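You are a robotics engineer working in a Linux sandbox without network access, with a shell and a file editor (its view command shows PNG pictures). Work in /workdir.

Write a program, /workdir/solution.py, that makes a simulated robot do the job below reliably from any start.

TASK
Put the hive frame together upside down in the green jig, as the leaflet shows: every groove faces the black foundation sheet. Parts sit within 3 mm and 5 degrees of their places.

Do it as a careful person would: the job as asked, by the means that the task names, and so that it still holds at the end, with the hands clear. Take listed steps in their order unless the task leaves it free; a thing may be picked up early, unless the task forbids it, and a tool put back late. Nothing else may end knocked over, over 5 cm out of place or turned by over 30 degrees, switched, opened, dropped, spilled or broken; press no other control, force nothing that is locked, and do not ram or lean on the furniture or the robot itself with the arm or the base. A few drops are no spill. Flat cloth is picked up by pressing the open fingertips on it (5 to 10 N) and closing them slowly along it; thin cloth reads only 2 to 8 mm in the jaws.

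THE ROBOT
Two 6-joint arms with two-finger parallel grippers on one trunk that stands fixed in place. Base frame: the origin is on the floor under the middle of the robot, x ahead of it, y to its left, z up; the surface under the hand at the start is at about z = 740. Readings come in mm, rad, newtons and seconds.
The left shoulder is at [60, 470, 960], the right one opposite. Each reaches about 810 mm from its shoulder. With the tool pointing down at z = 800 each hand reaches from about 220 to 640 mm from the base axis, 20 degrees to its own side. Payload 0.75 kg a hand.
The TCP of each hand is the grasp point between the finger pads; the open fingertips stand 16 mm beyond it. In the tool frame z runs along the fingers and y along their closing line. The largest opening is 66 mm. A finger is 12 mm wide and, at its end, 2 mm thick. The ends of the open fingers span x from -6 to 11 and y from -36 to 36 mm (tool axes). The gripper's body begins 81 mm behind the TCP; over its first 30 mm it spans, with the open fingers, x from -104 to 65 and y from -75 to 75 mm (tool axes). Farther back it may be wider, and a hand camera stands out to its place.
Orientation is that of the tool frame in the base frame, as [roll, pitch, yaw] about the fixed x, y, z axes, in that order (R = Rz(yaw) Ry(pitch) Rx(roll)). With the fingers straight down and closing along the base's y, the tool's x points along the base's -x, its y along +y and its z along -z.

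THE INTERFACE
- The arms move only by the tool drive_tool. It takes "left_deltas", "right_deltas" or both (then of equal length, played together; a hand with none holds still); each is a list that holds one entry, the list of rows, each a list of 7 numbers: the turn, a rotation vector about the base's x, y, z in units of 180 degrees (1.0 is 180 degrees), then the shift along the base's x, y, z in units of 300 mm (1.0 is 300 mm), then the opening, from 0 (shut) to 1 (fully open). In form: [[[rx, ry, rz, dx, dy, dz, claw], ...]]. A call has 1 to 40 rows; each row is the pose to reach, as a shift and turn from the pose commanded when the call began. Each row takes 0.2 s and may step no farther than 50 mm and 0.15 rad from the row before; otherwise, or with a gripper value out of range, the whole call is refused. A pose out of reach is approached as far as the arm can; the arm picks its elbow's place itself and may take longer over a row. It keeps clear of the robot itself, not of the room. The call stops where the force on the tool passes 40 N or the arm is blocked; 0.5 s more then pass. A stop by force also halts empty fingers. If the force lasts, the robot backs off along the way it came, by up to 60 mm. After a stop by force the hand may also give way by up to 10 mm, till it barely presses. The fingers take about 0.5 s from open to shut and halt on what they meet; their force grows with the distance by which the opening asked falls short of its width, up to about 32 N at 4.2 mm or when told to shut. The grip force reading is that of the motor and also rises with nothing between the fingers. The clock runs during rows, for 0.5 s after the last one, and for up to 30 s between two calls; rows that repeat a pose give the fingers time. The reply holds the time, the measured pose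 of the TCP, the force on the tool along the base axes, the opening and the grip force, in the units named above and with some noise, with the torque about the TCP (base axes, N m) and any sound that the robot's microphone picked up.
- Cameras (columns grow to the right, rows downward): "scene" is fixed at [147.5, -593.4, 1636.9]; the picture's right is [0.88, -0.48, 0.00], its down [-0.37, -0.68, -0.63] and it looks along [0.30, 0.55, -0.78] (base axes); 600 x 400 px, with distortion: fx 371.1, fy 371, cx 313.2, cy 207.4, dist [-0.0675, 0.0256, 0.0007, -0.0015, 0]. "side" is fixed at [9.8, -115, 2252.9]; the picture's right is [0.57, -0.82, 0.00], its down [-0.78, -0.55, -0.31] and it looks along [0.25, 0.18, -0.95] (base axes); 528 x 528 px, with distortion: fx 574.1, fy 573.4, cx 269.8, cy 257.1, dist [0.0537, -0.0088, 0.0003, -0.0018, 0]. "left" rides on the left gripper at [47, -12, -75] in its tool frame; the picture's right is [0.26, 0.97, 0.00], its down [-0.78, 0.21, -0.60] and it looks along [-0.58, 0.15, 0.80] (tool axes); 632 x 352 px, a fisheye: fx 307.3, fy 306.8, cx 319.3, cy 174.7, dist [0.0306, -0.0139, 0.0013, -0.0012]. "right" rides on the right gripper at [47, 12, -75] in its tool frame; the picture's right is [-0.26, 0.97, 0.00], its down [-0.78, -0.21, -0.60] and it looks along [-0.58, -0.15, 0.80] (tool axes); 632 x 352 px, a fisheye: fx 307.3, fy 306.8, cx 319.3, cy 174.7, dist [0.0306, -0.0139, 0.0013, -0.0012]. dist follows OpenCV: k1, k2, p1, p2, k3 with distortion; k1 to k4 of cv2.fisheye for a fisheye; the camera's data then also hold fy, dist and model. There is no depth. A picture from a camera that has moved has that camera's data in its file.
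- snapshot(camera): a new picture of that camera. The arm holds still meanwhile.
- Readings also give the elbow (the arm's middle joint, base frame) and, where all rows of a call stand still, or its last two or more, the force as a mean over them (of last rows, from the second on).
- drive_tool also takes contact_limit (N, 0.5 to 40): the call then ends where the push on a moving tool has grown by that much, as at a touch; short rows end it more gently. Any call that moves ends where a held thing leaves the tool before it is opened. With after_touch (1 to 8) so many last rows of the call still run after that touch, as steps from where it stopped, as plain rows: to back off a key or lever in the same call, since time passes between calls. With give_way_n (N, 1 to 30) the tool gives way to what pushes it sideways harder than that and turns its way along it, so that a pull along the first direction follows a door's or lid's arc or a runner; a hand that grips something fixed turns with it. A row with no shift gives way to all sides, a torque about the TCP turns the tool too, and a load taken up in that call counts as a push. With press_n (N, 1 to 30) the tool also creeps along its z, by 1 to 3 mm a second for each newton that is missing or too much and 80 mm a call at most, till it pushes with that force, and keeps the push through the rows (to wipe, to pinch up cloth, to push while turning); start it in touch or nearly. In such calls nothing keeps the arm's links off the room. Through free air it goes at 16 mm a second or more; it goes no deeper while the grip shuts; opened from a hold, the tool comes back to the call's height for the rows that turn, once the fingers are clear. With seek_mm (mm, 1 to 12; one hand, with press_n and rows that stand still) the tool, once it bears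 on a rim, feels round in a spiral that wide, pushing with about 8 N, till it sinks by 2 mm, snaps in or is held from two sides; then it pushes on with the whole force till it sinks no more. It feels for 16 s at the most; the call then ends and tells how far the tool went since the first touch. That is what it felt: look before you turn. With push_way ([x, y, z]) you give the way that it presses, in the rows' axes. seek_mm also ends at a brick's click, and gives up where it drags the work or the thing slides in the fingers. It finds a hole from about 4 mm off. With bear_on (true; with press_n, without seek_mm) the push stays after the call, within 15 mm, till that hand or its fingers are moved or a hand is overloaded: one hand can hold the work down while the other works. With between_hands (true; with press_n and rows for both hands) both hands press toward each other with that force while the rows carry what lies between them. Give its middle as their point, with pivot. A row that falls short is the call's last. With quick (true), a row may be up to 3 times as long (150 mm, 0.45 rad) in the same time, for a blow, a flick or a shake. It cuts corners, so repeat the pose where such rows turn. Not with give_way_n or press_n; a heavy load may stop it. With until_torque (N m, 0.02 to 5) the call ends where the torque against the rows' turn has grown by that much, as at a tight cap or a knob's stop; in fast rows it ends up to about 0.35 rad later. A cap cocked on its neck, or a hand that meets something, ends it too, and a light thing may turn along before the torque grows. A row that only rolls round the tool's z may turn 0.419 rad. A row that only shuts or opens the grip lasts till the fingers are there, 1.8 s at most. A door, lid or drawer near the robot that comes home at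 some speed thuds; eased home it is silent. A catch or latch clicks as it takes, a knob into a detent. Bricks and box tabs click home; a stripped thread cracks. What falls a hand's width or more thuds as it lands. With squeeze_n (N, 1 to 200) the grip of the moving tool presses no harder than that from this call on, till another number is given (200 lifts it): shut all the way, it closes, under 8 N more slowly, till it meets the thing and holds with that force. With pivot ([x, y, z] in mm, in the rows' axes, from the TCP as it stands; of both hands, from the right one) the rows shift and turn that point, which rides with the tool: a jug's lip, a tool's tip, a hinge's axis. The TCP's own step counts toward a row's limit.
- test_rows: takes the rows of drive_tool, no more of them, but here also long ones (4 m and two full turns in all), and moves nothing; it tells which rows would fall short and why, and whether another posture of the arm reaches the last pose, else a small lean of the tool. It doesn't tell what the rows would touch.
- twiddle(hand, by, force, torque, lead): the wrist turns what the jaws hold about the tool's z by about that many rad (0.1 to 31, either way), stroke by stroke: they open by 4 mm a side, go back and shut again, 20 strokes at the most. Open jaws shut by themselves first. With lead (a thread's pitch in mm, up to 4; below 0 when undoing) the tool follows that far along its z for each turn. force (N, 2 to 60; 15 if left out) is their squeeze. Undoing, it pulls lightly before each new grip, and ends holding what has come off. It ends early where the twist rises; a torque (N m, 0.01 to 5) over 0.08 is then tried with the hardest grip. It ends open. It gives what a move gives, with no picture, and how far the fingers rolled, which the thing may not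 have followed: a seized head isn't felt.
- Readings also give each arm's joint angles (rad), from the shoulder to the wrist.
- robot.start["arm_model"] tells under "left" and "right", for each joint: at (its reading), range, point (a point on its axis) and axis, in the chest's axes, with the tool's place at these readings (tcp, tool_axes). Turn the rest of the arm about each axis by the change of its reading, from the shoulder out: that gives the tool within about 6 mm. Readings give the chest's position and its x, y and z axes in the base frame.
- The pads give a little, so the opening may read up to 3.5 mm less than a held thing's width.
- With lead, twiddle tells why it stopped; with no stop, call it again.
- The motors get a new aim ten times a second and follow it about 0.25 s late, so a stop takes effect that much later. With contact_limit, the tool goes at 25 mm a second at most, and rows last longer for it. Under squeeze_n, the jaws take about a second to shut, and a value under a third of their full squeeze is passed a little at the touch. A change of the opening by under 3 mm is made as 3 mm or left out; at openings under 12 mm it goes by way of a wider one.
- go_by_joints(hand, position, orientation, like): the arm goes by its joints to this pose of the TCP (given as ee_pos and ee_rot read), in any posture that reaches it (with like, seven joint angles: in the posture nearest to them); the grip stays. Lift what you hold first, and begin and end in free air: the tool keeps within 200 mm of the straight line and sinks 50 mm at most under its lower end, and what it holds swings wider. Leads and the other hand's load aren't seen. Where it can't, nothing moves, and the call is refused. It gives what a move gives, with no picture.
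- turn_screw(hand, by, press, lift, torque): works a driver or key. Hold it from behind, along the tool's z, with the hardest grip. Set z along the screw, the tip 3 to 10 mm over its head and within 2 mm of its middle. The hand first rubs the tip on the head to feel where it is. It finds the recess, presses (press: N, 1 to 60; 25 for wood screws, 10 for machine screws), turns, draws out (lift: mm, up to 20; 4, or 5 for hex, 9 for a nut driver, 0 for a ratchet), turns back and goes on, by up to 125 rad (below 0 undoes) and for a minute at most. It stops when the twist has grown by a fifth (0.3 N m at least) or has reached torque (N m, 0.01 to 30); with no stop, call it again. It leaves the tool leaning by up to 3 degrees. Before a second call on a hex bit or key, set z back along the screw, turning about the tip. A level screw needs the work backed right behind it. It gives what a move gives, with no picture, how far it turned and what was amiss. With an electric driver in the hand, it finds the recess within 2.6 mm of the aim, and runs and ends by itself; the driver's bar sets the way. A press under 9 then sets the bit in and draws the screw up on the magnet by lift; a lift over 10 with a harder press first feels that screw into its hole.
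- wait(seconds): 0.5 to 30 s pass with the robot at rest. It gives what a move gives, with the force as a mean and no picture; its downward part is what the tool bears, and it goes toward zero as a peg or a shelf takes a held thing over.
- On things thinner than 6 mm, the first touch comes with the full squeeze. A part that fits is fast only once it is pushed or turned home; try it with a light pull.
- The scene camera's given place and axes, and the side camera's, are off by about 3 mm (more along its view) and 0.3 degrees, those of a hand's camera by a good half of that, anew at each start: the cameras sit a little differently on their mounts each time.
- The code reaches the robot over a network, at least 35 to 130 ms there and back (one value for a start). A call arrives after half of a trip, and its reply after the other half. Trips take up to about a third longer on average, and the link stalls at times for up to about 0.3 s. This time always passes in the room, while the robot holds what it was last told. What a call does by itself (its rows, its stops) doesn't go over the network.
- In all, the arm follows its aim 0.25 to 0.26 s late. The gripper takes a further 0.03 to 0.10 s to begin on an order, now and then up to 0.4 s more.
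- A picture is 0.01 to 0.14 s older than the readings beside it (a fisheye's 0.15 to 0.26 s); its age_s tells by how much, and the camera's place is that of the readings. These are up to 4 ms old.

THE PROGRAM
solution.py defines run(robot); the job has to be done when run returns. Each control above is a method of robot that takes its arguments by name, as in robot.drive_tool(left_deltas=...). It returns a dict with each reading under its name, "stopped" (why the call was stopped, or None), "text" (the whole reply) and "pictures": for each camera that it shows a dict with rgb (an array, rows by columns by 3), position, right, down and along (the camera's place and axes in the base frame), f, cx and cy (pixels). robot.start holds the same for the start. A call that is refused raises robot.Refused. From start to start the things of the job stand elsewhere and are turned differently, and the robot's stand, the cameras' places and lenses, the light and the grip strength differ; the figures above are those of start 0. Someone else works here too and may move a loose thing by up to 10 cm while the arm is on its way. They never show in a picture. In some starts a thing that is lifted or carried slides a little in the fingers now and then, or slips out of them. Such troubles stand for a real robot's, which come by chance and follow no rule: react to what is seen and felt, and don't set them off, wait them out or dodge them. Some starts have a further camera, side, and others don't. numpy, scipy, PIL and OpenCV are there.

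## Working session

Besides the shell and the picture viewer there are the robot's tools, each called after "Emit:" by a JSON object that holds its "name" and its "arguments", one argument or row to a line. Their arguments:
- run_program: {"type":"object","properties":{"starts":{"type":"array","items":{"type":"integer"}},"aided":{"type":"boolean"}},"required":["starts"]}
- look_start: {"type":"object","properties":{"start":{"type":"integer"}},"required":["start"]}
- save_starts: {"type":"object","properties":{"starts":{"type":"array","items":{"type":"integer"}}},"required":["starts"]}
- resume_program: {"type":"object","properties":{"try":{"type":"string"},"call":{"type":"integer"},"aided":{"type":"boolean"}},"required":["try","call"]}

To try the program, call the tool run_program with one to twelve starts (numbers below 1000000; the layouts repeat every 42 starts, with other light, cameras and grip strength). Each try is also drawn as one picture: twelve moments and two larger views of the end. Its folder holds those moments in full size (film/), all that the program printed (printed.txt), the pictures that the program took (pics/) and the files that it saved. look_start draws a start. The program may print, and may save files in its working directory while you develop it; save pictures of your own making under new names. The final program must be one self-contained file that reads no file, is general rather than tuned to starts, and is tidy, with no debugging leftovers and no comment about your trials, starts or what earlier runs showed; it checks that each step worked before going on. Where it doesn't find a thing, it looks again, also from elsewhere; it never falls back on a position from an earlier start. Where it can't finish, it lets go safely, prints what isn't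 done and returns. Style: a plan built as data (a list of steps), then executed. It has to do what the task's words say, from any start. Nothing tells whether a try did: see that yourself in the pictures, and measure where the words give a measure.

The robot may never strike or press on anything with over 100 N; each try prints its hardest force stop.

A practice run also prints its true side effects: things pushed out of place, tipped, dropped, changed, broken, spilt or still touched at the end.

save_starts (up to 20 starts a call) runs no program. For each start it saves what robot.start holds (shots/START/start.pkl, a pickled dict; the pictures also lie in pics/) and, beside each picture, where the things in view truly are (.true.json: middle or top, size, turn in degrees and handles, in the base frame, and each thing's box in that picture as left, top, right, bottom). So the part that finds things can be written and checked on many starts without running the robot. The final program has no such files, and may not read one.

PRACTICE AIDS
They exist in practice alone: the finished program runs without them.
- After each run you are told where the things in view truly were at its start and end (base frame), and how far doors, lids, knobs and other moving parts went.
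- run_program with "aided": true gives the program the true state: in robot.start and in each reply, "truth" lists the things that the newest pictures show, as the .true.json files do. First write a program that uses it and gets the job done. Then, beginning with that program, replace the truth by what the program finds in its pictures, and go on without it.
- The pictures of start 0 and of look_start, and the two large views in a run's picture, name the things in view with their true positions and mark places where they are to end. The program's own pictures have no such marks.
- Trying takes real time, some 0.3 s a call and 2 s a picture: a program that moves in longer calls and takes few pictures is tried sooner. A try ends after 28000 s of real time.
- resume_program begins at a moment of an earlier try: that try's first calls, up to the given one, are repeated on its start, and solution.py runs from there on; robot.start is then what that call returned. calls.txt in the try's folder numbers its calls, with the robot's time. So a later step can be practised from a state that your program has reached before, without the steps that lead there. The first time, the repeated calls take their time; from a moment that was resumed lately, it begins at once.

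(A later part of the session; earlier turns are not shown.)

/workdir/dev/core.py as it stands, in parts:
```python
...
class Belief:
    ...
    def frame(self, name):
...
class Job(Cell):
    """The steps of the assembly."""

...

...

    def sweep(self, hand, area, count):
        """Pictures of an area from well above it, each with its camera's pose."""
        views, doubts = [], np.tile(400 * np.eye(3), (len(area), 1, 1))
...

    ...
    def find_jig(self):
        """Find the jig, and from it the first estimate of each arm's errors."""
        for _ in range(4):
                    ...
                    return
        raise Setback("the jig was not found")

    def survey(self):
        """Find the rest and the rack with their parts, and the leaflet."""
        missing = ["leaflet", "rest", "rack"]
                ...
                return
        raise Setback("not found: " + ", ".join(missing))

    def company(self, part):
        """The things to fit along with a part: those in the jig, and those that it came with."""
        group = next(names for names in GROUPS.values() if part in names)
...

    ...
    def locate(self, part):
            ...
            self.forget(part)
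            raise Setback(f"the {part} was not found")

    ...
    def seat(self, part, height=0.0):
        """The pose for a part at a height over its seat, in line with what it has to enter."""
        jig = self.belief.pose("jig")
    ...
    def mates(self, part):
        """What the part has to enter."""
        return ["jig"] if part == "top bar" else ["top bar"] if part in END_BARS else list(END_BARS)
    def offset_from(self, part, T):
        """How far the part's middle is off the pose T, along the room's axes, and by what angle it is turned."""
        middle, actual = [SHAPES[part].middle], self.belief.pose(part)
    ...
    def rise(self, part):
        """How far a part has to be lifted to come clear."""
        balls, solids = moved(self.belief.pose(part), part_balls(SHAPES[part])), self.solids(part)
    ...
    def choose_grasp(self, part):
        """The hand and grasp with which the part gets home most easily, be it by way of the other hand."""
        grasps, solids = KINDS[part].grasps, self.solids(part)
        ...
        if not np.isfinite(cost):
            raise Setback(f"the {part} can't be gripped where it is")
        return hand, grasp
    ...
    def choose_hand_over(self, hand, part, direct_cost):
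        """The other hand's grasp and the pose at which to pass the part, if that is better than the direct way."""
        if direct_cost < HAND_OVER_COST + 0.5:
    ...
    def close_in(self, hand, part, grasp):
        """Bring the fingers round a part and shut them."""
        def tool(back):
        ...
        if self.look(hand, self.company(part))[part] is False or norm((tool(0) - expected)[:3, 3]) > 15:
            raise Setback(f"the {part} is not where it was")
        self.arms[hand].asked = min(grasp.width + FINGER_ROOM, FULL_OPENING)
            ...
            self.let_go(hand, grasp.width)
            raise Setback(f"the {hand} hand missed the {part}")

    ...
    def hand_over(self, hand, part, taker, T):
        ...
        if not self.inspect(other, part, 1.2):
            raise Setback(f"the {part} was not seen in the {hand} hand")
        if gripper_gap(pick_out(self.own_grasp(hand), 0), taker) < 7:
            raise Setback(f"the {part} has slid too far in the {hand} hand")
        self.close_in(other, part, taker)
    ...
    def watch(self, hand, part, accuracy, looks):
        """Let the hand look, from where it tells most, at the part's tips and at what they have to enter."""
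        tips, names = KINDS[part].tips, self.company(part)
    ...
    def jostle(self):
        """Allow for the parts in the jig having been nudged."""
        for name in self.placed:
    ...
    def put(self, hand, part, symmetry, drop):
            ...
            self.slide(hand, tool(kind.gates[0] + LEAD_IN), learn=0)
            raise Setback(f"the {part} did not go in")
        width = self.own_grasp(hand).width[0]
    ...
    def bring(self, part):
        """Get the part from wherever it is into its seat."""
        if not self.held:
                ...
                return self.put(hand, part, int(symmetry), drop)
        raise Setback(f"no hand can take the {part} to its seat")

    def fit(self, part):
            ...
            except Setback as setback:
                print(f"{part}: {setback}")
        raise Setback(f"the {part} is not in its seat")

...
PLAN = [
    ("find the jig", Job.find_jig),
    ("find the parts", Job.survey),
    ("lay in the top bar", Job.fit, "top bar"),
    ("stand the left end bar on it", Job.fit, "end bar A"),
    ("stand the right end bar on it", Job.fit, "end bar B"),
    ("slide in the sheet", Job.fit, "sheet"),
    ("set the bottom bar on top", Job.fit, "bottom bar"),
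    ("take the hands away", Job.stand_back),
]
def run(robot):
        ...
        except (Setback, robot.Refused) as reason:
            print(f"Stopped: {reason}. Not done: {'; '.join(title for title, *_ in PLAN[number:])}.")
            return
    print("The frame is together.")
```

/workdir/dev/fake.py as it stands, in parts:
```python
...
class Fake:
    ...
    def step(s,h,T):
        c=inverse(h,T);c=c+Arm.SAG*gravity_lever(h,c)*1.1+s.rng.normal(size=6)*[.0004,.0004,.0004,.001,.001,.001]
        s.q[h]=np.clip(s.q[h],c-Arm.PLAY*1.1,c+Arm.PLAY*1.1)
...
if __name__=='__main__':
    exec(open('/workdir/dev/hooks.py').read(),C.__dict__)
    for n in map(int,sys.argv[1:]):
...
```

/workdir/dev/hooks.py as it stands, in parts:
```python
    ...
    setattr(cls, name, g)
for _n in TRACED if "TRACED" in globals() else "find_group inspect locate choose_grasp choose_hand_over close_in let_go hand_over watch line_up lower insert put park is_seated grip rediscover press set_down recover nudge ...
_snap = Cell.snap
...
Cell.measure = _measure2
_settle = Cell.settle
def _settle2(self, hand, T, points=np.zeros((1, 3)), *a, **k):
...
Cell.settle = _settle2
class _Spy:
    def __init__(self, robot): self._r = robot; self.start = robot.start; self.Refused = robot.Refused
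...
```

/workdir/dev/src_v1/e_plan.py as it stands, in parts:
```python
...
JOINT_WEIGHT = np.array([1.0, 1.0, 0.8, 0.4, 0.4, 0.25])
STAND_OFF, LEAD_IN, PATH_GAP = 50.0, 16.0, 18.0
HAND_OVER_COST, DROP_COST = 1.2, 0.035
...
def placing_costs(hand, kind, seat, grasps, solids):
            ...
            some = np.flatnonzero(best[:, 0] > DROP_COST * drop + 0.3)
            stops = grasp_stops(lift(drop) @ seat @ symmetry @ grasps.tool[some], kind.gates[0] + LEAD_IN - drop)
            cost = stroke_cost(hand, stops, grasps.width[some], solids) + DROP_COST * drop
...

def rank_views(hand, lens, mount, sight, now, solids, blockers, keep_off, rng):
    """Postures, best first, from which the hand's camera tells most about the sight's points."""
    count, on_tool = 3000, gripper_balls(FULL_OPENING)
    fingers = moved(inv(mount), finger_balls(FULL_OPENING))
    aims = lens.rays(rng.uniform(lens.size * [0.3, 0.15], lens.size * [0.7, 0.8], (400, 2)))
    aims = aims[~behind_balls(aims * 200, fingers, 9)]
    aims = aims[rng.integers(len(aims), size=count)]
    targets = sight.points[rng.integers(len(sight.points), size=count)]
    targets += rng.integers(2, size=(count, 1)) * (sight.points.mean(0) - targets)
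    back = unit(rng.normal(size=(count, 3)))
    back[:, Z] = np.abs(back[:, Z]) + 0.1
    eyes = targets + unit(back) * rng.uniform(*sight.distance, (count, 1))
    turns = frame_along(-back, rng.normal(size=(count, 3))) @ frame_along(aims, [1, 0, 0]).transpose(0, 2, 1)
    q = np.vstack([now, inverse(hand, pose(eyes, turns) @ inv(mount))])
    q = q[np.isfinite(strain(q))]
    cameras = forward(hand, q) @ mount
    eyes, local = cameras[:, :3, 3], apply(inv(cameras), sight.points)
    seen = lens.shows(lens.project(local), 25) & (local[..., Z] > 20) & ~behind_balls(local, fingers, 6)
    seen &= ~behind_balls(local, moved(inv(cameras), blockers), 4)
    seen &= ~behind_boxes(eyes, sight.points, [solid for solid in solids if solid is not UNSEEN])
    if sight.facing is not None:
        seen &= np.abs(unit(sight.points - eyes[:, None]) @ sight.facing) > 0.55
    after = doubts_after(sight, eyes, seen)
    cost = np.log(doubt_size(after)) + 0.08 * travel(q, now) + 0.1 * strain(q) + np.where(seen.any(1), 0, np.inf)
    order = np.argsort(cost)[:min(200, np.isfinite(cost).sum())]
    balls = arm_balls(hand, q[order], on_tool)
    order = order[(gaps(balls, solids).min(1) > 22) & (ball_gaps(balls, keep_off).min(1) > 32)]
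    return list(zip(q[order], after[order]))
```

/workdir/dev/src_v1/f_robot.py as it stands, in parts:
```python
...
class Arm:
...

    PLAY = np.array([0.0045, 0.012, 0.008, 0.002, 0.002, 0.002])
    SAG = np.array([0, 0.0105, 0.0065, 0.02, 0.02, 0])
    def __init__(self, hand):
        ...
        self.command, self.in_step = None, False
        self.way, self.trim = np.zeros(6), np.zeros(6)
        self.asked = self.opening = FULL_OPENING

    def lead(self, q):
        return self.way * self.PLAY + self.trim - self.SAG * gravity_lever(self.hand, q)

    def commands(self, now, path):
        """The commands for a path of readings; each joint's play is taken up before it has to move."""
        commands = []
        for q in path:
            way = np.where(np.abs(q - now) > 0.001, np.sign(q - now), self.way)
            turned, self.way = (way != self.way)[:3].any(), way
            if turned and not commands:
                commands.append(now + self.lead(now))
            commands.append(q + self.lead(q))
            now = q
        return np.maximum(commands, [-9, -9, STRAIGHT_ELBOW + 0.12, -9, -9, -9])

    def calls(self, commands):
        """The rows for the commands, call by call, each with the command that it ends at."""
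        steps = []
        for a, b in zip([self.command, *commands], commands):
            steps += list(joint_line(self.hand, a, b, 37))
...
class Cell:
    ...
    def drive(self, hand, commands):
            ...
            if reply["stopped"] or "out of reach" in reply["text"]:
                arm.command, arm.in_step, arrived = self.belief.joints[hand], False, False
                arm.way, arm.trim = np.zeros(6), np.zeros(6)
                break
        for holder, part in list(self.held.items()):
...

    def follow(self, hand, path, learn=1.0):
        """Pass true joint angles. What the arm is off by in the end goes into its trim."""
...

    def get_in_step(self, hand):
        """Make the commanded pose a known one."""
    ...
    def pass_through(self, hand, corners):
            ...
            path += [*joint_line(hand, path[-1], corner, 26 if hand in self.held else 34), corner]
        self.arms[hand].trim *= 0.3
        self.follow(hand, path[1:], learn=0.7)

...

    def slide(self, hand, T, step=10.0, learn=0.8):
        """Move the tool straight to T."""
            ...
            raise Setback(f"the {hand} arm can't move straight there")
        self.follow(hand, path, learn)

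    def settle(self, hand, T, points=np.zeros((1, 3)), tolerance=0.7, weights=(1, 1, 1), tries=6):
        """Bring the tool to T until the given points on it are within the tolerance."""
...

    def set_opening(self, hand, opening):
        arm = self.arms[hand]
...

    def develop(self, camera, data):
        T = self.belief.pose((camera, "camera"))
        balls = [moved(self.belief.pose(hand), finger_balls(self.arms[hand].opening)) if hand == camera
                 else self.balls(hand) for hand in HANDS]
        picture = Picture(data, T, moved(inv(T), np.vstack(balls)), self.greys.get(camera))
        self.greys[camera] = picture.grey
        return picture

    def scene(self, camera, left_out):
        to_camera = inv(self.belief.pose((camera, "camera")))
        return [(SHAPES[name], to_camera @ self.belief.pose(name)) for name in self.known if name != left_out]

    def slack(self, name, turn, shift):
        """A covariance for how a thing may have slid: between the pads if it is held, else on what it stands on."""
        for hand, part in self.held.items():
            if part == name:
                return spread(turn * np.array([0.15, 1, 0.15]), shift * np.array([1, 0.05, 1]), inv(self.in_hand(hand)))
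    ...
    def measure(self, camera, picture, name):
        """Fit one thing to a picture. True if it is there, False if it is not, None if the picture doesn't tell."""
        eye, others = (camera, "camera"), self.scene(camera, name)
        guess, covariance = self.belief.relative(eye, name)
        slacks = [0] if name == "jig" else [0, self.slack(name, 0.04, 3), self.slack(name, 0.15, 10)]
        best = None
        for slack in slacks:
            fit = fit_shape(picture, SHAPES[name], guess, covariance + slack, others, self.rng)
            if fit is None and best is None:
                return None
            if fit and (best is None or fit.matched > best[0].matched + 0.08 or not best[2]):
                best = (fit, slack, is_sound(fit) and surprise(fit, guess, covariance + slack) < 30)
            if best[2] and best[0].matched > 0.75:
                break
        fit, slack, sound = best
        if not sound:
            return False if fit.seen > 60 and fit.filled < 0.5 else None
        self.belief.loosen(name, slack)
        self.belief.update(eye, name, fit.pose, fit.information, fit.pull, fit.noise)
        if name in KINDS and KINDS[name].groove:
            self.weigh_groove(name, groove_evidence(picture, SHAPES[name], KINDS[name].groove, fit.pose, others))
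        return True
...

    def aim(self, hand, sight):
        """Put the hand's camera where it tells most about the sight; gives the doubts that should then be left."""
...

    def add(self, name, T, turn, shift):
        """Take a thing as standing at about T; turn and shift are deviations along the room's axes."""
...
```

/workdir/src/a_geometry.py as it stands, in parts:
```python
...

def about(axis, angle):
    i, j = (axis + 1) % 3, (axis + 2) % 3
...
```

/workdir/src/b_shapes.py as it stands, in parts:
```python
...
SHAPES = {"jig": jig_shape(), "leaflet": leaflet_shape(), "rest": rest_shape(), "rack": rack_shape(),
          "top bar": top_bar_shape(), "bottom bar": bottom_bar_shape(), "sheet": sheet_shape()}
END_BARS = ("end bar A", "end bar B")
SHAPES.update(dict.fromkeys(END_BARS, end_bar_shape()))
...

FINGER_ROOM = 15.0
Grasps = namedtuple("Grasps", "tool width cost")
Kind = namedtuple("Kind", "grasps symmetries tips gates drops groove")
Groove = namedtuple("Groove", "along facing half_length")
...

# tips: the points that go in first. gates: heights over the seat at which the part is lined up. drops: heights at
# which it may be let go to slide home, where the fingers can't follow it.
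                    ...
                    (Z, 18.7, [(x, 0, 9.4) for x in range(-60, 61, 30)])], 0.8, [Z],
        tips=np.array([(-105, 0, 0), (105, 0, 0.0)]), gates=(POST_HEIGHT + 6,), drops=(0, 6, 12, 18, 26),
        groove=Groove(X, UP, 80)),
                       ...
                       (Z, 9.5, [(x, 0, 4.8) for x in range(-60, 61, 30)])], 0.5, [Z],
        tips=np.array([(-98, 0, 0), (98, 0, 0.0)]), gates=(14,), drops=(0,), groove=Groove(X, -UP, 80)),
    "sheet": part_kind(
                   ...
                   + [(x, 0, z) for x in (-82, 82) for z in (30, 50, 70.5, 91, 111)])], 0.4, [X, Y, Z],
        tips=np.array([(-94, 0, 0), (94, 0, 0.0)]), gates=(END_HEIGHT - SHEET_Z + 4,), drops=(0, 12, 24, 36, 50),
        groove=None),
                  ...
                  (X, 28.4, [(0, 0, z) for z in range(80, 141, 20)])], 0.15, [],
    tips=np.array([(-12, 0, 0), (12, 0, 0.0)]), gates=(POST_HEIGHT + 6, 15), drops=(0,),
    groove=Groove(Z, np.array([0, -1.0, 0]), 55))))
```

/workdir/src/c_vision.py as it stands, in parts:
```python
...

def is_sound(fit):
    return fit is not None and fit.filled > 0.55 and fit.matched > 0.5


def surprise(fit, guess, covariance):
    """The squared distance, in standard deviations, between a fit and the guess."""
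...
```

```bash
cd /workdir; python3 - <<'E'
def sub(f,a,b,n=1):
    s=open(f).read(); assert s.count(a)>=1,(f,a); assert n!=1 or s.count(a)==1,(f,a,s.count(a)); open(f,'w').write(s.replace(a,b))
def between(f,a,b,new):
    s=open(f).read(); i=s.index(a); j=s.index(b,i) if b else len(s); open(f,'w').write(s[:i]+new+s[j:])
f='src/a_geometry.py'
sub(f,'''def about(axis, angle):''','''def shrunk(v, by):
    return unit(v) * max(norm(v) - by, 0)


def about(axis, angle):''')
f='src/b_shapes.py'
sub(f,'"grasps symmetries tips gates drops groove"','"grasps symmetries tips gate drops groove"')
sub(f,"# tips: the points that go in first. gates: heights over the seat at which the part is lined up. drops: heights at","# tips: the points that go in first. gate: the height over the seat at which the part is lined up. drops: heights at")
sub(f,"gates=(POST_HEIGHT + 6,)","gate=POST_HEIGHT + 4")
sub(f,"gates=(14,)","gate=13.5")
sub(f,"gates=(END_HEIGHT - SHEET_Z + 4,)","gate=END_HEIGHT - SHEET_Z + 2")
sub(f,"gates=(POST_HEIGHT + 6, 15)","gate=POST_HEIGHT + 4")
f='src/e_plan.py'
sub(f,"STAND_OFF, LEAD_IN, PATH_GAP = 50.0, 16.0, 18.0","STAND_OFF, LEAD_IN, PATH_GAP = 50.0, 30.0, 18.0")
sub(f,"kind.gates[0] + LEAD_IN - drop","kind.gate + LEAD_IN - drop")
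between(f,"def rank_views",None,'''def rank_views(hand, lens, mount, sight, now, solids, blockers, keep_off, rng):
    """Postures, best first, from which the hand's camera sees the sight's points, with the doubts left after each."""
    count, on_tool = 5000, gripper_balls(FULL_OPENING)
    fingers = moved(inv(mount), finger_balls(FULL_OPENING))
    aims = lens.rays(rng.uniform(lens.size * [0.3, 0.15], lens.size * [0.7, 0.8], (400, 2)))
    aims = aims[~behind_balls(aims * 200, fingers, 9)]
    aims = aims[rng.integers(len(aims), size=count)]
    targets = sight.points[rng.integers(len(sight.points), size=count)]
    targets += rng.integers(2, size=(count, 1)) * (sight.points.mean(0) - targets)
    back = unit(rng.normal(size=(count, 3)))
    back[:, Z] = np.abs(back[:, Z]) + 0.2
    eyes = targets + unit(back) * rng.uniform(*sight.distance, (count, 1))
    turns = frame_along(-back, rng.normal(size=(count, 3))) @ frame_along(aims, [1, 0, 0]).transpose(0, 2, 1)
    q = np.vstack([now, inverse(hand, pose(eyes, turns) @ inv(mount))])
    q = q[np.isfinite(strain(q))]
    cameras = forward(hand, q) @ mount
    eyes, local = cameras[:, :3, 3], apply(inv(cameras), sight.points)
    seen = lens.shows(lens.project(local), 25) & (local[..., Z] > 20) & ~behind_balls(local, fingers, 6)
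    seen &= ~behind_balls(local, moved(inv(cameras), blockers), 4)
    seen &= ~behind_boxes(eyes, sight.points, [solid for solid in solids if solid is not UNSEEN])
    if sight.facing is not None:
        seen &= np.abs(unit(sight.points - eyes[:, None]) @ sight.facing) > 0.55
    after = doubts_after(sight, eyes, seen)
    cost = np.log(doubt_size(after)) + view_effort(q, now) + np.where(seen.any(1), 0, np.inf)
    order = np.argsort(cost)[:min(400, np.isfinite(cost).sum())]
    balls = arm_balls(hand, q[order], on_tool)
    order = order[(gaps(balls, solids).min(1) > 22) & (ball_gaps(balls, keep_off).min(1) > 32)]
    unlike = []
    for k in order:
        if len(unlike) < 12 and (norm(eyes[unlike] - eyes[k]) > 45).all():
            unlike.append(k)
    return list(zip(q[unlike], after[unlike]))


def view_effort(q, now):
    return 0.08 * travel(q, now) + 0.1 * strain(q)


''')
f='src/f_robot.py'
sub(f,'''    def lead(self, q):
        return self.way * self.PLAY + self.trim - self.SAG * gravity_lever(self.hand, q)

    def commands(self, now, path):
        """The commands for a path of readings; each joint's play is taken up before it has to move."""
        commands = []
        for q in path:
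            way = np.where(np.abs(q - now) > 0.001, np.sign(q - now), self.way)
            turned, self.way = (way != self.way)[:3].any(), way
            if turned and not commands:
                commands.append(now + self.lead(now))
            commands.append(q + self.lead(q))
            now = q
        return np.maximum(commands, [-9, -9, STRAIGHT_ELBOW + 0.12, -9, -9, -9])

    def calls(self, commands):
        """The rows for the commands, call by call, each with the command that it ends at."""
        steps = []
''','''    def lead(self, q):
        return self.way * self.PLAY - self.SAG * gravity_lever(self.hand, q)

    def commands(self, now, path):
        """The commands for a path of readings; each joint's play is taken up before it has to move."""
        commands = []
        for q in path:
            way = np.where(np.abs(q - now) > 0.001, np.sign(q - now), self.way)
            turned, self.way = (way != self.way)[:3].any(), way
            if turned and not commands:
                commands.append(now + self.lead(now))
            commands.append(q + self.lead(q))
            now = q
        return commands

    def calls(self, commands):
        """The rows for the commands, call by call."""
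        commands, steps = np.maximum(commands, [-9, -9, STRAIGHT_ELBOW + 0.12, -9, -9, -9]), []
''')
sub(f,"        self.way, self.trim = np.zeros(6), np.zeros(6)\n        self.asked","        self.way = np.zeros(6)\n        self.asked")
sub(f,"PLAY = np.array([0.0045, 0.012, 0.008, 0.002, 0.002, 0.002])","PLAY = np.array([0.003, 0.0105, 0.007, 0.001, 0.001, 0.001])")
sub(f,'''                arm.command, arm.in_step, arrived = self.belief.joints[hand], False, False
                arm.way, arm.trim = np.zeros(6), np.zeros(6)
''','''                arm.command, arm.way, arm.in_step, arrived = self.belief.joints[hand], np.zeros(6), False, False
''')
between(f,"    def follow(self","    def get_in_step",'''    def follow(self, hand, path):
        """Pass true joint angles."""
        arm, path = self.arms[hand], np.array(path)
        readings = path - self.belief.joint_error(hand, path)
        if not self.drive(hand, arm.commands(self.belief.joints[hand], [*readings, readings[-1]])):
            raise Setback(f"the {hand} arm was stopped")

''')
sub(f,'''        self.arms[hand].trim *= 0.3
        self.follow(hand, path[1:], learn=0.7)''','''        self.follow(hand, path[1:])''')
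sub(f,"def slide(self, hand, T, step=10.0, learn=0.8):","def slide(self, hand, T, step=8.0):")
sub(f,"self.follow(hand, path, learn)","self.follow(hand, path)")
between(f,"    def settle(self","    def set_opening",'''    def nudge(self, hand, shifts, turn=np.eye(4)):
        """Turn the commanded pose a little and pass small shifts of it, along the room's axes."""
        arm, before = self.arms[hand], self.belief.joints[hand]
        arrived = self.drive(hand, inverse(hand, pose(shifts) @ turn @ forward(hand, arm.command)))
        change = self.belief.joints[hand] - before
        arm.way = np.where(np.abs(change) > 0.002, np.sign(change), arm.way)
        return arrived

    def creep(self, hand, T, onward, points=np.zeros((1, 3)), tolerance=1.2, steering=12.0):
        """Go onward to T in short steps, steering points of the tool into line by so much at most. False if held up."""
        steered, turned, lag = np.zeros(3), np.zeros(3), 0.0
        for _ in range(70):
            now = self.belief.pose(hand)
            places = apply(now, points)
            miss = apply(T, points) - places
            ahead, aside = miss.mean(0) @ onward, miss - np.outer(miss @ onward, onward)
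            if ahead < 1.0:
                return True
            step = min(ahead, 3 if norm(aside).max() > tolerance and steering > 5 else 7)
            steer = steered + 0.85 * shrunk(aside.mean(0), 0.25 * tolerance)
            turn = turned + 0.6 * shrunk(untwist(T @ inv(now))[:3], 0.004 * tolerance)
            steer, turn = steer - shrunk(steer, steering), turn - shrunk(turn, steering / 150)
            shift = step * onward + steer - steered
            if not self.nudge(hand, np.linspace(0, shift, int(norm(shift) / 1.6) + 3)[1:],
                              twist(np.r_[turn - turned, np.cross(places.mean(0), turn - turned)])):
                break
            steered, turned = steer, turn
            lag = max(0.0, lag + step - (apply(self.belief.pose(hand), points) - places).mean(0) @ onward)
            if lag > 6 + steering:
                break
        return False

''')
sub(f,'''    def develop(self, camera, data):
        T = self.belief.pose((camera, "camera"))
        balls = [moved(self.belief.pose(hand), finger_balls(self.arms[hand].opening)) if hand == camera
                 else self.balls(hand) for hand in HANDS]
        picture = Picture(data, T, moved(inv(T), np.vstack(balls)), self.greys.get(camera))
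        self.greys[camera] = picture.grey
        return picture

    def scene(self, camera, left_out):
        to_camera = inv(self.belief.pose((camera, "camera")))
        return [(SHAPES[name], to_camera @ self.belief.pose(name)) for name in self.known if name != left_out]
''','''    def develop(self, camera, data):
        picture = Picture(data, self.belief.pose((camera, "camera")), self.blockers(self.belief, camera),
                          self.greys.get(camera))
        self.greys[camera] = picture.grey
        return picture

    def blockers(self, belief, camera):
        """The balls of the arms in a camera's frame."""
        balls = [moved(belief.pose(hand), finger_balls(self.arms[hand].opening)) if hand == camera
                 else self.balls(hand) for hand in HANDS]
        return moved(inv(belief.pose((camera, "camera"))), np.vstack(balls))

    def scene(self, belief, camera, left_out):
        to_camera = inv(belief.pose((camera, "camera")))
        return [(SHAPES[name], to_camera @ belief.pose(name)) for name in self.known if name != left_out]
''')
sub(f,"self.scene(camera, name)","self.scene(self.belief, camera, name)")
between(f,"        slacks = [0] if","        self.belief.loosen(name, slack)",'''        slacks = [0] if name == "jig" else [0, self.slack(name, 0.04, 3), self.slack(name, 0.15, 10)]
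        best, fits = None, []
        for doubt, slack in enumerate(slacks):
            fit = fit_shape(picture, SHAPES[name], guess, covariance + slack, others, self.rng)
            if fit is None:
                break
            fits.append(fit)
            merit = fit.matched - 0.07 * doubt
            if merit > 0.5 and fit.filled > 0.7 and surprise(fit, guess, covariance + slack) < 30:
                if best is None or merit > best[0]:
                    best = (merit, fit, slack)
                if best[0] > 0.72:
                    break
        if best is None:
            return False if fits and fits[0].seen > 60 and fits[0].matched < 0.35 else None
        _, fit, slack = best
''')
between(f,"    def aim(self","    def add(self",'''    def foresee(self, hand, q, names):
        """The belief as it should be after a picture of some things from the posture q."""
        belief, eye = copy.deepcopy(self.belief), (hand, "camera")
        belief.set_joints(hand, q - belief.joint_error(hand, q))
        view = View(self.lenses[hand], self.blockers(belief, hand))
        for name in names:
            T = belief.relative(eye, name)[0]
            edges = outline(view, SHAPES[name], T, self.scene(belief, hand, name))
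            if not too_few(edges):
                downward = unit(belief.pose(eye)[:3, 3] - apply(belief.pose(name), edges.points))[:, Z]
                weight = np.where(edges.crease, 0.1, 0.5) * np.clip(downward / 0.55, 0.4, 1) ** 2
                information, _ = edge_information(view.lens, T, edges, weight, 0 * weight)
                belief.update(eye, name, T, information, noise=fit_noise(T, edges))
        return belief

    def viewpoints(self, hand, sight):
        self.set_opening(hand, FULL_OPENING)
        other = self.balls(OTHER[hand])
        keep_off = np.vstack([other, self.reserved.get(OTHER[hand], other)])
        return rank_views(hand, self.lenses[hand], self.belief.relative(hand, (hand, "camera"))[0], sight,
                          self.belief.true_joints(hand), self.solids(), other, keep_off, self.rng)

    def try_to_go(self, hand, q):
        if travel(q, self.belief.true_joints(hand)) > 0:
            corners = self.path_to(hand, q)
            if corners is None:
                return False
            self.pass_through(hand, corners)
        return True

    def aim(self, hand, sight, names, doubts, worth=np.inf):
        """Put the camera where a picture of some things leaves the least doubts(belief). With `worth`, it has to be
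        a new place that leaves less than that."""
        now, options = self.belief.true_joints(hand), []
        for q, _ in self.viewpoints(hand, sight):
            left = doubt_size(doubts(self.foresee(hand, q, names)))
            if worth == np.inf or (left < worth and travel(q, now) > 0.15):
                options.append((np.log(left) + view_effort(q, now), q))
        return any(self.try_to_go(hand, q) for _, q in sorted(options, key=lambda option: option[0])[:4])

''')
sub('src/c_vision.py','''def is_sound(fit):
    return fit is not None and fit.filled > 0.55 and fit.matched > 0.5


''','')
E
cat > src/g_job.py <<'E'
# ---------------------------------------------------------------------------------------------------------------------
# The job

END_SIDES = {"end bar A": 1, "end bar B": -1}
AREAS = {"middle": box((500, 620), (-160, -50, 60, 170), (TABLE_Z,)),
         "right": box((380, 520, 660), (-480, -380, -280, -170), (TABLE_Z,)),
         "left": box((380, 520, 660), (160, 270, 380, 490), (TABLE_Z + 50,))}
ANY_YAW = np.radians(np.arange(0, 360, 5))
YAWS = {"jig": ANY_YAW[:36], "leaflet": ANY_YAW[44:65]}


class Job(Cell):
    """The steps of the assembly."""

    def __init__(self, robot):
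        super().__init__(robot)
        self.placed, self.taken = [], set()

    # Finding things

    def sweep(self, hand, area, count):
        """Pictures of an area from well above it, each with its camera's pose."""
        views, doubts = [], np.tile(400 * np.eye(3), (len(area), 1, 1))
        for _ in range(count):
            for q, after in self.viewpoints(hand, Sight(area, doubts, (330, 460)))[:5]:
                if self.try_to_go(hand, q):
                    doubts, picture = after, self.snap(hand)
                    self.look(hand, [], picture)
                    views.append((picture, self.belief.pose((hand, "camera"))))
                    break
        return views

    def fixed_views(self):
        return [(self.snap(camera), self.belief.pose((camera, "camera"))) for camera in self.fixed_cameras]

    def search(self, views, members, yaws=ANY_YAW, count=1):
        known = [(SHAPES[name], self.belief.pose(name)) for name in self.known if name not in members]
        return search_table(views, [(SHAPES[name], T) for name, T in members.items()], known, yaws, count)

    def find_group(self, group, views):
        members = {name: T for name, T in GROUPS[group].items() if name not in self.taken}
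        score, T = self.search(views, members, YAWS.get(group, ANY_YAW))[0]
        if score < 0.3:
            return False
        for name, local in members.items():
            tilt = 0.015 if name in (*END_BARS, "sheet", "leaflet") else 0.002
            self.add(name, T @ local, (tilt, tilt, 0.06), (15, 15, 0.3) if group in YAWS else (6, 6, 0.4))
        return True

    def find_jig(self):
        """Find the jig, and from it the first estimate of each arm's errors."""
        for _ in range(4):
            self.forget("jig")
            views = {}
            for hand in HANDS:
                self.get_in_step(hand)
                views.update(zip([hand], self.sweep(hand, AREAS["middle"], 1)))
            views = {**dict(zip(self.fixed_cameras, self.fixed_views())), **views}
            if self.find_group("jig", list(views.values())):
                seen = {camera: self.look(camera, [], picture)["jig"] for camera, (picture, _) in views.items()}
                if all(seen.get(hand) for hand in HANDS):
                    return
        raise Setback("the jig was not found")

    def survey(self):
        """Find the rest and the rack with their parts, and the leaflet."""
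        missing = ["leaflet", "rest", "rack"]
        views = []
        for _ in range(3):
            for hand in HANDS:
                views += self.sweep(hand, AREAS["middle"], 1) + self.sweep(hand, AREAS[hand], 2)
            fixed = self.fixed_views()
            views += fixed
            missing = [group for group in missing if not self.find_group(group, views)]
            if not missing:
                for camera, (picture, _) in zip(self.fixed_cameras, fixed):
                    self.look(camera, ["leaflet"], picture)
                self.surveyed = True
                return
        raise Setback("not found: " + ", ".join(missing))

    def company(self, part):
        """The things to fit along with a part: those in the jig, and those that it came with."""
        group = next(names for names in GROUPS.values() if part in names)
        return ["jig", *self.placed, part] + [name for name in group if part not in self.taken and name not in self.taken]

    def key_points(self, part):
        shape = SHAPES[part]
        reach = 0.85 * (shape.high - shape.middle)
        return np.unique(shape.middle + box(*((-r, r) if r > 50 else (0,) for r in reach)), axis=0)

    def inspect(self, hand, part):
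        """Look at a part until its place and the side of its groove are clear. False if it is not there."""
        groove, points, seen = KINDS[part].groove, self.key_points(part), False

        def doubts(belief):
            return belief.doubt(hand, part, points)

        for count in range(4):
            T = self.belief.pose(part)
            unsure = groove is not None and self.grooves.get(part, 0) < 0.7
            if seen and not unsure and doubt_size(doubts(self.belief)) < 3:
                break
            sight = Sight(apply(T, points), doubts(self.belief) + np.eye(3), (150, 300),
                          T[:3, :3] @ groove.facing if unsure else None)
            if self.aim(hand, sight, [part], doubts, 1e3 if count else np.inf):
                there = self.look(hand, self.company(part))[part]
                if there is False and not seen:
                    return False
                seen = seen or there
        return bool(seen)

    def nearer_hand(self, part):
        return min(HANDS, key=lambda hand: norm(self.belief.pose(part)[:3, 3] - shoulder(hand)))

    def locate(self, part):
        if part not in self.known or not self.inspect(self.nearer_hand(part), part):
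            self.rediscover(part)

    def rediscover(self, part):
        """Search for a part that is not where it was: with the things that it came with, else lying on the table."""
        group = next(group for group, names in GROUPS.items() if part in names)
        hand, last = self.nearer_hand(part), self.belief.pose(part)[:3, 3] * [1, 1, 0] + TABLE_Z * UP
        self.forget(part)
        self.park(OTHER[hand])
        views = self.sweep(hand, last + box((-140, 0, 140), (-140, 0, 140), (20,)), 3) + self.fixed_views()
        if part not in self.taken and self.find_group(group, views) and self.inspect(self.nearer_hand(part), part):
            return
        self.forget(part)
        self.taken.add(part)
        places = [(score, T @ lying) for lying in lying_poses(SHAPES[part])
                  for score, T in self.search(views, {part: lying}, count=2)]
        for score, T in sorted(places, key=lambda place: -place[0])[:4]:
            if score > 0.25:
                self.add(part, T, (0.03, 0.03, 0.06), (6, 6, 3))
                if self.inspect(self.nearer_hand(part), part):
                    return
                self.forget(part)
        raise Setback(f"the {part} was not found")

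    # Where the parts belong

    def seat(self, part, height=0.0):
        """The pose for a part at a height over its seat, in line with what it has to enter."""
        jig = self.belief.pose("jig")
        if part == "top bar":
            return jig @ lift(height)
        if part in END_BARS:
            side = END_SIDES[part]
            necks = apply(self.belief.relative("jig", "top bar")[0], [(-SLOT_X, 0, 0), (SLOT_X, 0, 0)])
            return jig @ pose((side * SLOT_X, necks[(side * necks[:, X]).argmax(), Y], height), about(Z, -side * np.pi / 2))
        z = NOTCH_Z if part == "bottom bar" else min(SHEET_Z + height, NOTCH_Z)
        left, right = (apply(self.belief.relative("jig", name)[0], [(0, 0, z)])[0] for name in END_BARS)
        turn = about(Z, np.arctan2(*(left - right)[[Y, X]]))
        return jig @ pose((*(left + right)[:2] / 2, height + (NOTCH_Z if part == "bottom bar" else SHEET_Z)), turn)

    def mates(self, part):
        """What the part has to enter."""
        return ["jig"] if part == "top bar" else ["top bar"] if part in END_BARS else list(END_BARS)

    def offset_from(self, part, T):
        """How far the part's middle is off the pose T, along the room's axes, and by what angle it is turned."""
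        middle, actual = [SHAPES[part].middle], self.belief.pose(part)
        turn = min(norm(untwist(inv(T @ symmetry) @ actual)[:3]) for symmetry in KINDS[part].symmetries)
        return (apply(actual, middle) - apply(T, middle))[0], turn

    def is_seated(self, part):
        shift, turn = self.offset_from(part, self.seat(part))
        return norm(shift) < 2.5 and turn < 0.07

    # Choosing grasps

    def rise(self, part):
        """How far a part has to be lifted to come clear."""
        balls, solids = moved(self.belief.pose(part), part_balls(SHAPES[part])), self.solids(part)
        return next((h for h in range(40, 170, 10) if gaps(moved(lift(h), balls), solids).min() > 14), 170)

    def postures(self):
        return {hand: self.belief.true_joints(hand) for hand in HANDS}

    def placing(self, hand, part, grasps):
        return placing_costs(hand, KINDS[part], self.seat(part), grasps, self.solids(part))

    def choose_grasp(self, part):
        """The hand and grasp with which the part gets home most easily, be it by way of the other hand."""
        grasps, solids = KINDS[part].grasps, self.solids(part)
        stops = grasp_stops(self.belief.pose(part) @ grasps.tool, self.rise(part))
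        picking = {hand: stroke_cost(hand, stops, grasps.width, solids) for hand in HANDS}
        placing = {hand: self.placing(hand, part, grasps)[0] for hand in HANDS}
        options = []
        for hand in HANDS:
            for onward in (placing[hand], 20):
                total = grasps.cost + picking[hand] + onward
                options.append((total.min(), hand, pick_out(grasps, total.argmin())))
        for hand in HANDS:
            givers, takers = varied_best(grasps, picking[hand]), varied_best(grasps, placing[OTHER[hand]])
            least = givers.cost.min(initial=np.inf) + takers.cost.min(initial=np.inf) + HAND_OVER_COST
            if least < min(option[0] for option in options):
                cost, giver, _, _ = find_hand_over(hand, givers, takers, SHAPES[part], self.postures(), solids, self.rng)
                options.append((cost, hand, giver))
        cost, hand, grasp = min(options, key=lambda option: option[0])
        if not np.isfinite(cost):
            raise Setback(f"the {part} can't be gripped where it is")
        return hand, grasp

    def own_grasp(self, hand):
        return Grasps(inv(self.in_hand(hand))[None], np.array([self.arms[hand].opening + 0.6]), np.zeros(1))

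    def choose_hand_over(self, hand, part, direct_cost):
        """The other hand's grasp and the pose at which to pass the part, if that is better than the direct way."""
        if direct_cost < HAND_OVER_COST + 0.5:
            return None
        grasps, own = KINDS[part].grasps, self.own_grasp(hand)
        setting = (SHAPES[part], self.postures(), self.solids(part), self.rng)
        takers = varied_best(grasps, self.placing(OTHER[hand], part, grasps)[0], 200)
        cost, _, taker, T = find_hand_over(hand, own, takers, *setting)
        if not np.isfinite(min(cost, direct_cost)):
            finals = varied_best(grasps, self.placing(hand, part, grasps)[0], 4)
            middles = varied_best(grasps, self.rng.uniform(0, 1, len(grasps.cost)), 200)
            passable = [any(gripper_gap(pick_out(middles, i), pick_out(finals, j)) > 16 for j in range(len(finals.cost)))
                        for i in range(len(middles.cost))]
            cost, _, taker, T = find_hand_over(hand, own, pick_out(middles, np.array(passable)), *setting)
        return (taker, T) if cost < direct_cost - 0.5 else None

    # Handling a part

    def close_in(self, hand, part, grasp):
        """Bring the fingers round a part and shut them."""
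        def tool(back):
            return self.belief.pose(part) @ grasp.tool @ lift(-back)

        self.set_opening(hand, FULL_OPENING)
        self.go(hand, self.belief.joints_for(hand, tool(STAND_OFF)))
        expected = tool(0)
        if self.look(hand, self.company(part))[part] is False or norm((tool(0) - expected)[:3, 3]) > 15:
            raise Setback(f"the {part} is not where it was")
        self.arms[hand].asked = min(grasp.width + FINGER_ROOM, FULL_OPENING)
        self.slide(hand, tool(STAND_OFF - 10), 3)
        if not (self.creep(hand, tool(0), tool(0)[:3, Z]) and self.grip(hand, part, grasp.width)):
            self.let_go(hand, grasp.width)
            raise Setback(f"the {hand} hand missed the {part}")

    def let_go(self, hand, width):
        self.set_opening(hand, width + FINGER_ROOM)
        self.slide(hand, self.belief.pose(hand) @ lift(-STAND_OFF))

    def pick(self, part):
        hand, grasp = self.choose_grasp(part)
        rise, neighbours = self.rise(part), [name for name in self.company(part)[1:] if name in self.known]
        self.close_in(hand, part, grasp)
        self.taken.add(part)
        self.slide(hand, lift(rise) @ self.belief.pose(hand))
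        for name in neighbours:
            self.belief.loosen(name, self.slack(name, 0.01, 0.3 if name in self.placed else 2))
        self.look(hand, neighbours)

    def hand_over(self, hand, part, taker, T):
        other, width = OTHER[hand], self.own_grasp(hand).width[0]
        self.go(hand, self.belief.joints_for(hand, T @ inv(self.in_hand(hand))))
        self.belief.loosen(part, self.slack(part, 0.04, 2))
        self.look(hand, [part])
        if not self.inspect(other, part):
            raise Setback(f"the {part} was not seen in the {hand} hand")
        if gripper_gap(pick_out(self.own_grasp(hand), 0), taker) < 7:
            raise Setback(f"the {part} has slid too far in the {hand} hand")
        self.close_in(other, part, taker)
        self.let_go(hand, width)

    def watch(self, hand, part, accuracy, looks):
        """Let the hand look, from where it tells most, at the part's tips and at what they have to enter."""
        tips, names, seen = KINDS[part].tips, self.company(part), False

        def doubts(belief):
            return np.array([min((belief.doubt(mate, part, tip[None])[0] for mate in self.mates(part)), key=np.trace)
                             for tip in tips])

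        for count in range(looks):
            now = doubts(self.belief)
            if seen and doubt_size(now) < accuracy:
                break
            points = apply(self.belief.pose(part), tips)
            sight = Sight(np.vstack([points + 15 * UP, points - 25 * UP]), np.vstack([now, now]))
            if self.aim(hand, sight, names, doubts, 0.9 * doubt_size(now) if seen else 1e3 if count else np.inf):
                seen = self.look(hand, names)[part] or seen
            elif seen:
                break
        return seen

    def carrying(self, hand, part, height):
        """The tool's pose that holds the part at a height over its seat."""
        return self.seat(part, height) @ inv(self.in_hand(hand))

    def descend(self, hand, part, height, tolerance, steering):
        return self.creep(hand, self.carrying(hand, part, height), -UP, apply(self.in_hand(hand), KINDS[part].tips),
                          tolerance, steering)

    def line_up(self, hand, part):
        """Bring the part's tips just over their places, under the eyes of both hands."""
        tips, gate = KINDS[part].tips, KINDS[part].gate
        for attempt in range(3):
            if attempt:
                self.slide(hand, self.carrying(hand, part, gate + LEAD_IN))
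            self.slide(hand, self.carrying(hand, part, gate + LEAD_IN - 8), 2)
            for height in (gate + 9, gate):
                self.descend(hand, part, height, 0.6, 12)
                self.belief.loosen(part, self.slack(part, 0.003, 0.2))
                for camera in HANDS:
                    self.look(camera, self.company(part))
            miss = apply(self.belief.pose(part), tips) - apply(self.seat(part, gate), tips)
            if norm(miss[:, :2]).max() < 1.1:
                break

    def lower(self, hand, part, drop):
        """Lower the part to the drop, with a slight stirring where it catches. False if it doesn't get there."""
        angles = np.linspace(0, 4 * np.pi, 25)
        stir = about(Z, angles)[..., X] * 4 * np.sin(angles / 4)[:, None]
        for _ in range(3):
            if self.descend(hand, part, drop, 1.5, 2.5):
                break
            self.nudge(hand, stir + np.linspace(0, 5 * UP, len(stir)))
        self.belief.loosen(part, self.slack(part, 0.015, 1))
        self.jostle()
        self.look(hand, self.company(part))
        self.watch(OTHER[hand], part, 1.0, 2)
        tips = KINDS[part].tips
        return (apply(self.belief.pose(part), tips) - apply(self.seat(part, drop), tips))[:, Z].max() < 4

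    def jostle(self):
        """Allow for the parts in the jig having been nudged."""
        for name in self.placed:
            turn, shift = ((0.001, 0.001, 0.003), 0.3) if name == "top bar" else (0.01, 0.3)
            self.belief.loosen(name, spread(turn, shift))

    def put(self, hand, part, symmetry):
        kind, other = KINDS[part], OTHER[hand]
        self.belief.shift(part, kind.symmetries[symmetry])
        stops = grasp_stops(self.carrying(hand, part, 0), kind.gate + LEAD_IN)
        self.reserved = {hand: arm_balls(hand, inverse(hand, stops), self.load(hand)).reshape(-1, 4)}
        if ball_gaps(self.balls(other), self.reserved[hand]).min() < 30:
            self.park(other)
        self.go(hand, self.belief.joints_for(hand, self.carrying(hand, part, kind.gate + LEAD_IN)))
        self.belief.loosen(part, self.slack(part, 0.04, 2))
        self.look(hand, self.company(part))
        if not self.watch(other, part, 0.45, 4):
            raise Setback(f"the {part} was not seen in the {hand} hand")
        (cost,), _, (drop,) = placing_costs(hand, kind._replace(symmetries=[np.eye(4)]), self.seat(part),
                                            self.own_grasp(hand), self.solids(part))
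        if not np.isfinite(cost):
            raise Setback(f"the {part} has slid too far in the {hand} hand")
        self.line_up(hand, part)
        if not self.lower(hand, part, drop):
            self.slide(hand, self.carrying(hand, part, kind.gate + LEAD_IN))
            raise Setback(f"the {part} did not go in")
        width = self.own_grasp(hand).width[0]
        self.held = {}
        self.belief.hang(part, None)
        self.belief.shift(part, inv(self.belief.pose(part)) @ self.seat(part))
        self.belief.loosen(part, spread(0.02, (1.5, 1.5, 2 + 0.5 * drop)))
        self.let_go(hand, width)
        self.reserved = {}
        self.jostle()
        self.look(hand, self.company(part))
        if not self.watch(other, part, 0.5, 3):
            raise Setback(f"the {part} was not seen in its seat")

    def bring(self, part):
        """Get the part from wherever it is into its seat."""
        if not self.held:
            self.locate(part)
            if self.is_seated(part):
                return
            self.pick(part)
        for _ in range(3):
            hand, = self.held
            (cost,), (symmetry,), _ = self.placing(hand, part, self.own_grasp(hand))
            passing = self.choose_hand_over(hand, part, cost)
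            if passing:
                self.hand_over(hand, part, *passing)
            elif np.isfinite(cost):
                self.put(hand, part, int(symmetry))
                return
        raise Setback(f"no hand can take the {part} to its seat")

    def fit(self, part):
        for _ in range(6):
            try:
                self.bring(part)
                if self.is_seated(part):
                    self.placed.append(part)
                    return
            except Setback as setback:
                print(f"{part}: {setback}")
                self.reserved = {}
        raise Setback(f"the {part} is not in its seat")

    def stand_back(self):
        for hand in HANDS:
            self.park(hand)


PLAN = [
    ("find the jig", Job.find_jig),
    ("find the parts", Job.survey),
    ("lay in the top bar", Job.fit, "top bar"),
    ("stand the left end bar on it", Job.fit, "end bar A"),
    ("stand the right end bar on it", Job.fit, "end bar B"),
    ("slide in the sheet", Job.fit, "sheet"),
    ("set the bottom bar on top", Job.fit, "bottom bar"),
    ("take the hands away", Job.stand_back),
]


def run(robot):
    job = Job(robot)
    for number, (_, step, *arguments) in enumerate(PLAN):
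        try:
            step(job, *arguments)
        except (Setback, robot.Refused) as reason:
            print(f"Stopped: {reason}. Not done: {'; '.join(title for title, *_ in PLAN[number:])}.")
            return
    print("The frame is together.")
E
python3 - <<'E'
def sub(f,a,b,n=1):
    s=open(f).read(); assert s.count(a)>=1,(f,a); assert n!=1 or s.count(a)==1,(f,a,s.count(a)); open(f,'w').write(s.replace(a,b))
sub('src/b_shapes.py','''FINGER_ROOM = 15.0
''','''def lying_poses(shape):
    """The ways in which a part may lie on the table, but for a half turn about its length."""
    length, width, thickness = np.argsort(shape.low - shape.high)
    size, axes = shape.high - shape.low, np.eye(3)
    return [lift(size[up] / 2) @ pose(R=frame_along(axes[up], axes[length]).T) @ pose(-shape.middle)
            for up in (thickness, width) if size[up] < 1.6 * size[thickness]]


FINGER_ROOM = 15.0
''')
f='dev/hooks.py'
s=open(f).read()
a=s.index("_settle = Cell.settle"); b=s.index("class _Spy")
s=s[:a]+'''_creep = Cell.creep
def _creep2(self, hand, T, onward, points=np.zeros((1, 3)), *a, **k):
    c = _NOW["calls"]; _TR.clear(); _TR.append((T, points)); r = _creep(self, hand, T, onward, points, *a, **k)
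    _say("creep", hand, r, _NOW["calls"] - c, "calls, off", (apply(self.belief.pose(hand), points) - apply(T, points)).round(1).tolist(), " ".join(_TR[1:])); _TR.clear()
    return r
Cell.creep = _creep2
_TR = []
_nudge = Cell.nudge
def _nudge2(self, hand, *a, **k):
    r = _nudge(self, hand, *a, **k)
    if _TR: _TR.append("(%.1f %.1f %.0f)" % tuple((apply(self.belief.pose(hand), _TR[0][1]) - apply(*_TR[0])).mean(0)))
    else: _say("nudge", hand)
    return r
Cell.nudge = _nudge2
'''+s[b:]
s=s.replace("line_up lower insert put","line_up lower put")
open(f,'w').write(s)
sub('dev/fake.py',"c=inverse(h,T);c=c+Arm.SAG","c=inverse(h,T);c=c+Arm.SAG")
E
./build.sh dev/hooks.py; time python3 dev/fake.py 0 > view/f0.txt 2>&1; grep -v "#" view/f0.txt | cut -c1-220 | tail -90
```

```text
 [ 0.01 -0.17 -3.5 ]
 [ 0.01 -0.22 -4.67]
 [ 0.01 -0.28 -5.83]
 [ 0.01 -0.33 -7.  ]] T[-1.   0.7  0.6]
[ 948.0 c527]       nudge -> True (0.0s cpu)
[ 948.0 c527]     creep right False 2 calls, off [[1.9, 2.1, 74.5], [0.6, 2.1, 75.9]] 
[ 948.0 c527]     nudge right [[ 0.    0.    0.  ]
 [ 0.45  0.26  0.21]
 [ 0.52  0.9   0.42]
 [ 0.    1.53  0.62]
 [-1.    1.73  0.83]
 [-2.11  1.22  1.04]
 [-2.83  0.    1.25]
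 [-2.75 -1.59  1.46]
 [-1.73 -3.    1.67]
 [-0.   -3.7   1.88]
 [ 1.93 -3.35  2.08]
 [ 3.43 -1.98  2.29]
 [ 4.   -0.    2.5 ]
 [ 3.43  1.98  2.71]
 [ 1.93  3.35  2.92]
 [ 0.    3.7   3.12]
 [-1.73  3.    3.33]
 [-2.75  1.59  3.54]
 [-2.83  0.    3.75]
 [-2.11 -1.22  3.96]
 [-1.   -1.73  4.17]
 [-0.   -1.53  4.38]
 [ 0.52 -0.9   4.58]
 [ 0.45 -0.26  4.79]
 [ 0.   -0.    5.  ]]
[ 953.6 c528]       nudge -> True (0.0s cpu)
[ 953.6 c528]     nudge right [[ 0.18  0.13 -1.17]
 [ 0.36  0.27 -2.33]
 [ 0.55  0.4  -3.5 ]
 [ 0.73  0.54 -4.67]
 [ 0.91  0.67 -5.83]
 [ 1.09  0.8  -7.  ]] T[-0.  0.  0.]
[ 955.4 c529]       nudge -> True (0.0s cpu)
[ 955.4 c529]     nudge right [[-0.19 -0.07 -1.17]
 [-0.37 -0.15 -2.33]
 [-0.56 -0.22 -3.5 ]
 [-0.75 -0.29 -4.67]
 [-0.94 -0.36 -5.83]
 [-1.12 -0.44 -7.  ]] T[-1.9 -0.6  1.2]
[ 957.2 c530]       nudge -> True (0.0s cpu)
[ 957.2 c530]     creep right False 2 calls, off [[2.8, 0.9, 64.1], [2.0, 0.9, 65.1]] 
[ 957.2 c530]     nudge right [[ 0.    0.    0.  ]
 [ 0.45  0.26  0.21]
 [ 0.52  0.9   0.42]
 [ 0.    1.53  0.62]
 [-1.    1.73  0.83]
 [-2.11  1.22  1.04]
 [-2.83  0.    1.25]
 [-2.75 -1.59  1.46]
 [-1.73 -3.    1.67]
 [-0.   -3.7   1.88]
 [ 1.93 -3.35  2.08]
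 [ 3.43 -1.98  2.29]
 [ 4.   -0.    2.5 ]
 [ 3.43  1.98  2.71]
 [ 1.93  3.35  2.92]
 [ 0.    3.7   3.12]
 [-1.73  3.    3.33]
 [-2.75  1.59  3.54]
 [-2.83  0.    3.75]
 [-2.11 -1.22  3.96]
 [-1.   -1.73  4.17]
 [-0.   -1.53  4.38]
 [ 0.52 -0.9   4.58]
 [ 0.45 -0.26  4.79]
 [ 0.   -0.    5.  ]]
[ 962.8 c531]       nudge -> True (0.0s cpu)
[ 962.8 c532]     watch left sheet 1.0 2
[ 970.4 c536]       watch -> True (7.5s cpu)
[ 970.4 c536]     lower -> False (9.0s cpu)
sheet: the sheet did not go in
Stopped: the sheet is not in its seat. Not done: slide in the sheet; set the bottom bar on top; take the hands away.
END jig [539.8 -24.1 773.7] [-0.   0.  19.8]
END leaflet [739.8 -69.1 871.7] [ -44.9 -200.   117.7]
END rest [ 483.5 -325.7  750.1] [-301.6   56.3   -3.8]
END top bar [539.  -25.1 763. ] [-1.   0.9  9.1]
END bottom bar [ 512.9 -332.3  764.3] [-308.1   26.9   10.3]
END rack [554.1 242.6 760.5] [266.7 -14.3   6.5]
END end bar A [537.1  74.5 833.4] [98.6  2.7 79.4]
END end bar B [ 538.4 -121.8  833.4] [-97.7   1.4  79.5]
END sheet [ 537.9  -24.  1014.2] [  0.2   1.9 260.3]
END left [ 0.12 -0.1   0.57  0.15 -0.76  0.64] [ 0.    0.01 -0.02 -0.   -0.01  0.  ]
END right [ 1.12  0.6  -0.55 -1.81 -0.89 -0.03] [ 0.    0.02 -0.02  0.01 -0.06  0.  ]
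start 0: sim 974s pics 155 calls 380 cpu 192s
real	3m15.301s
user	5m7.797s
sys	0m27.739s
```

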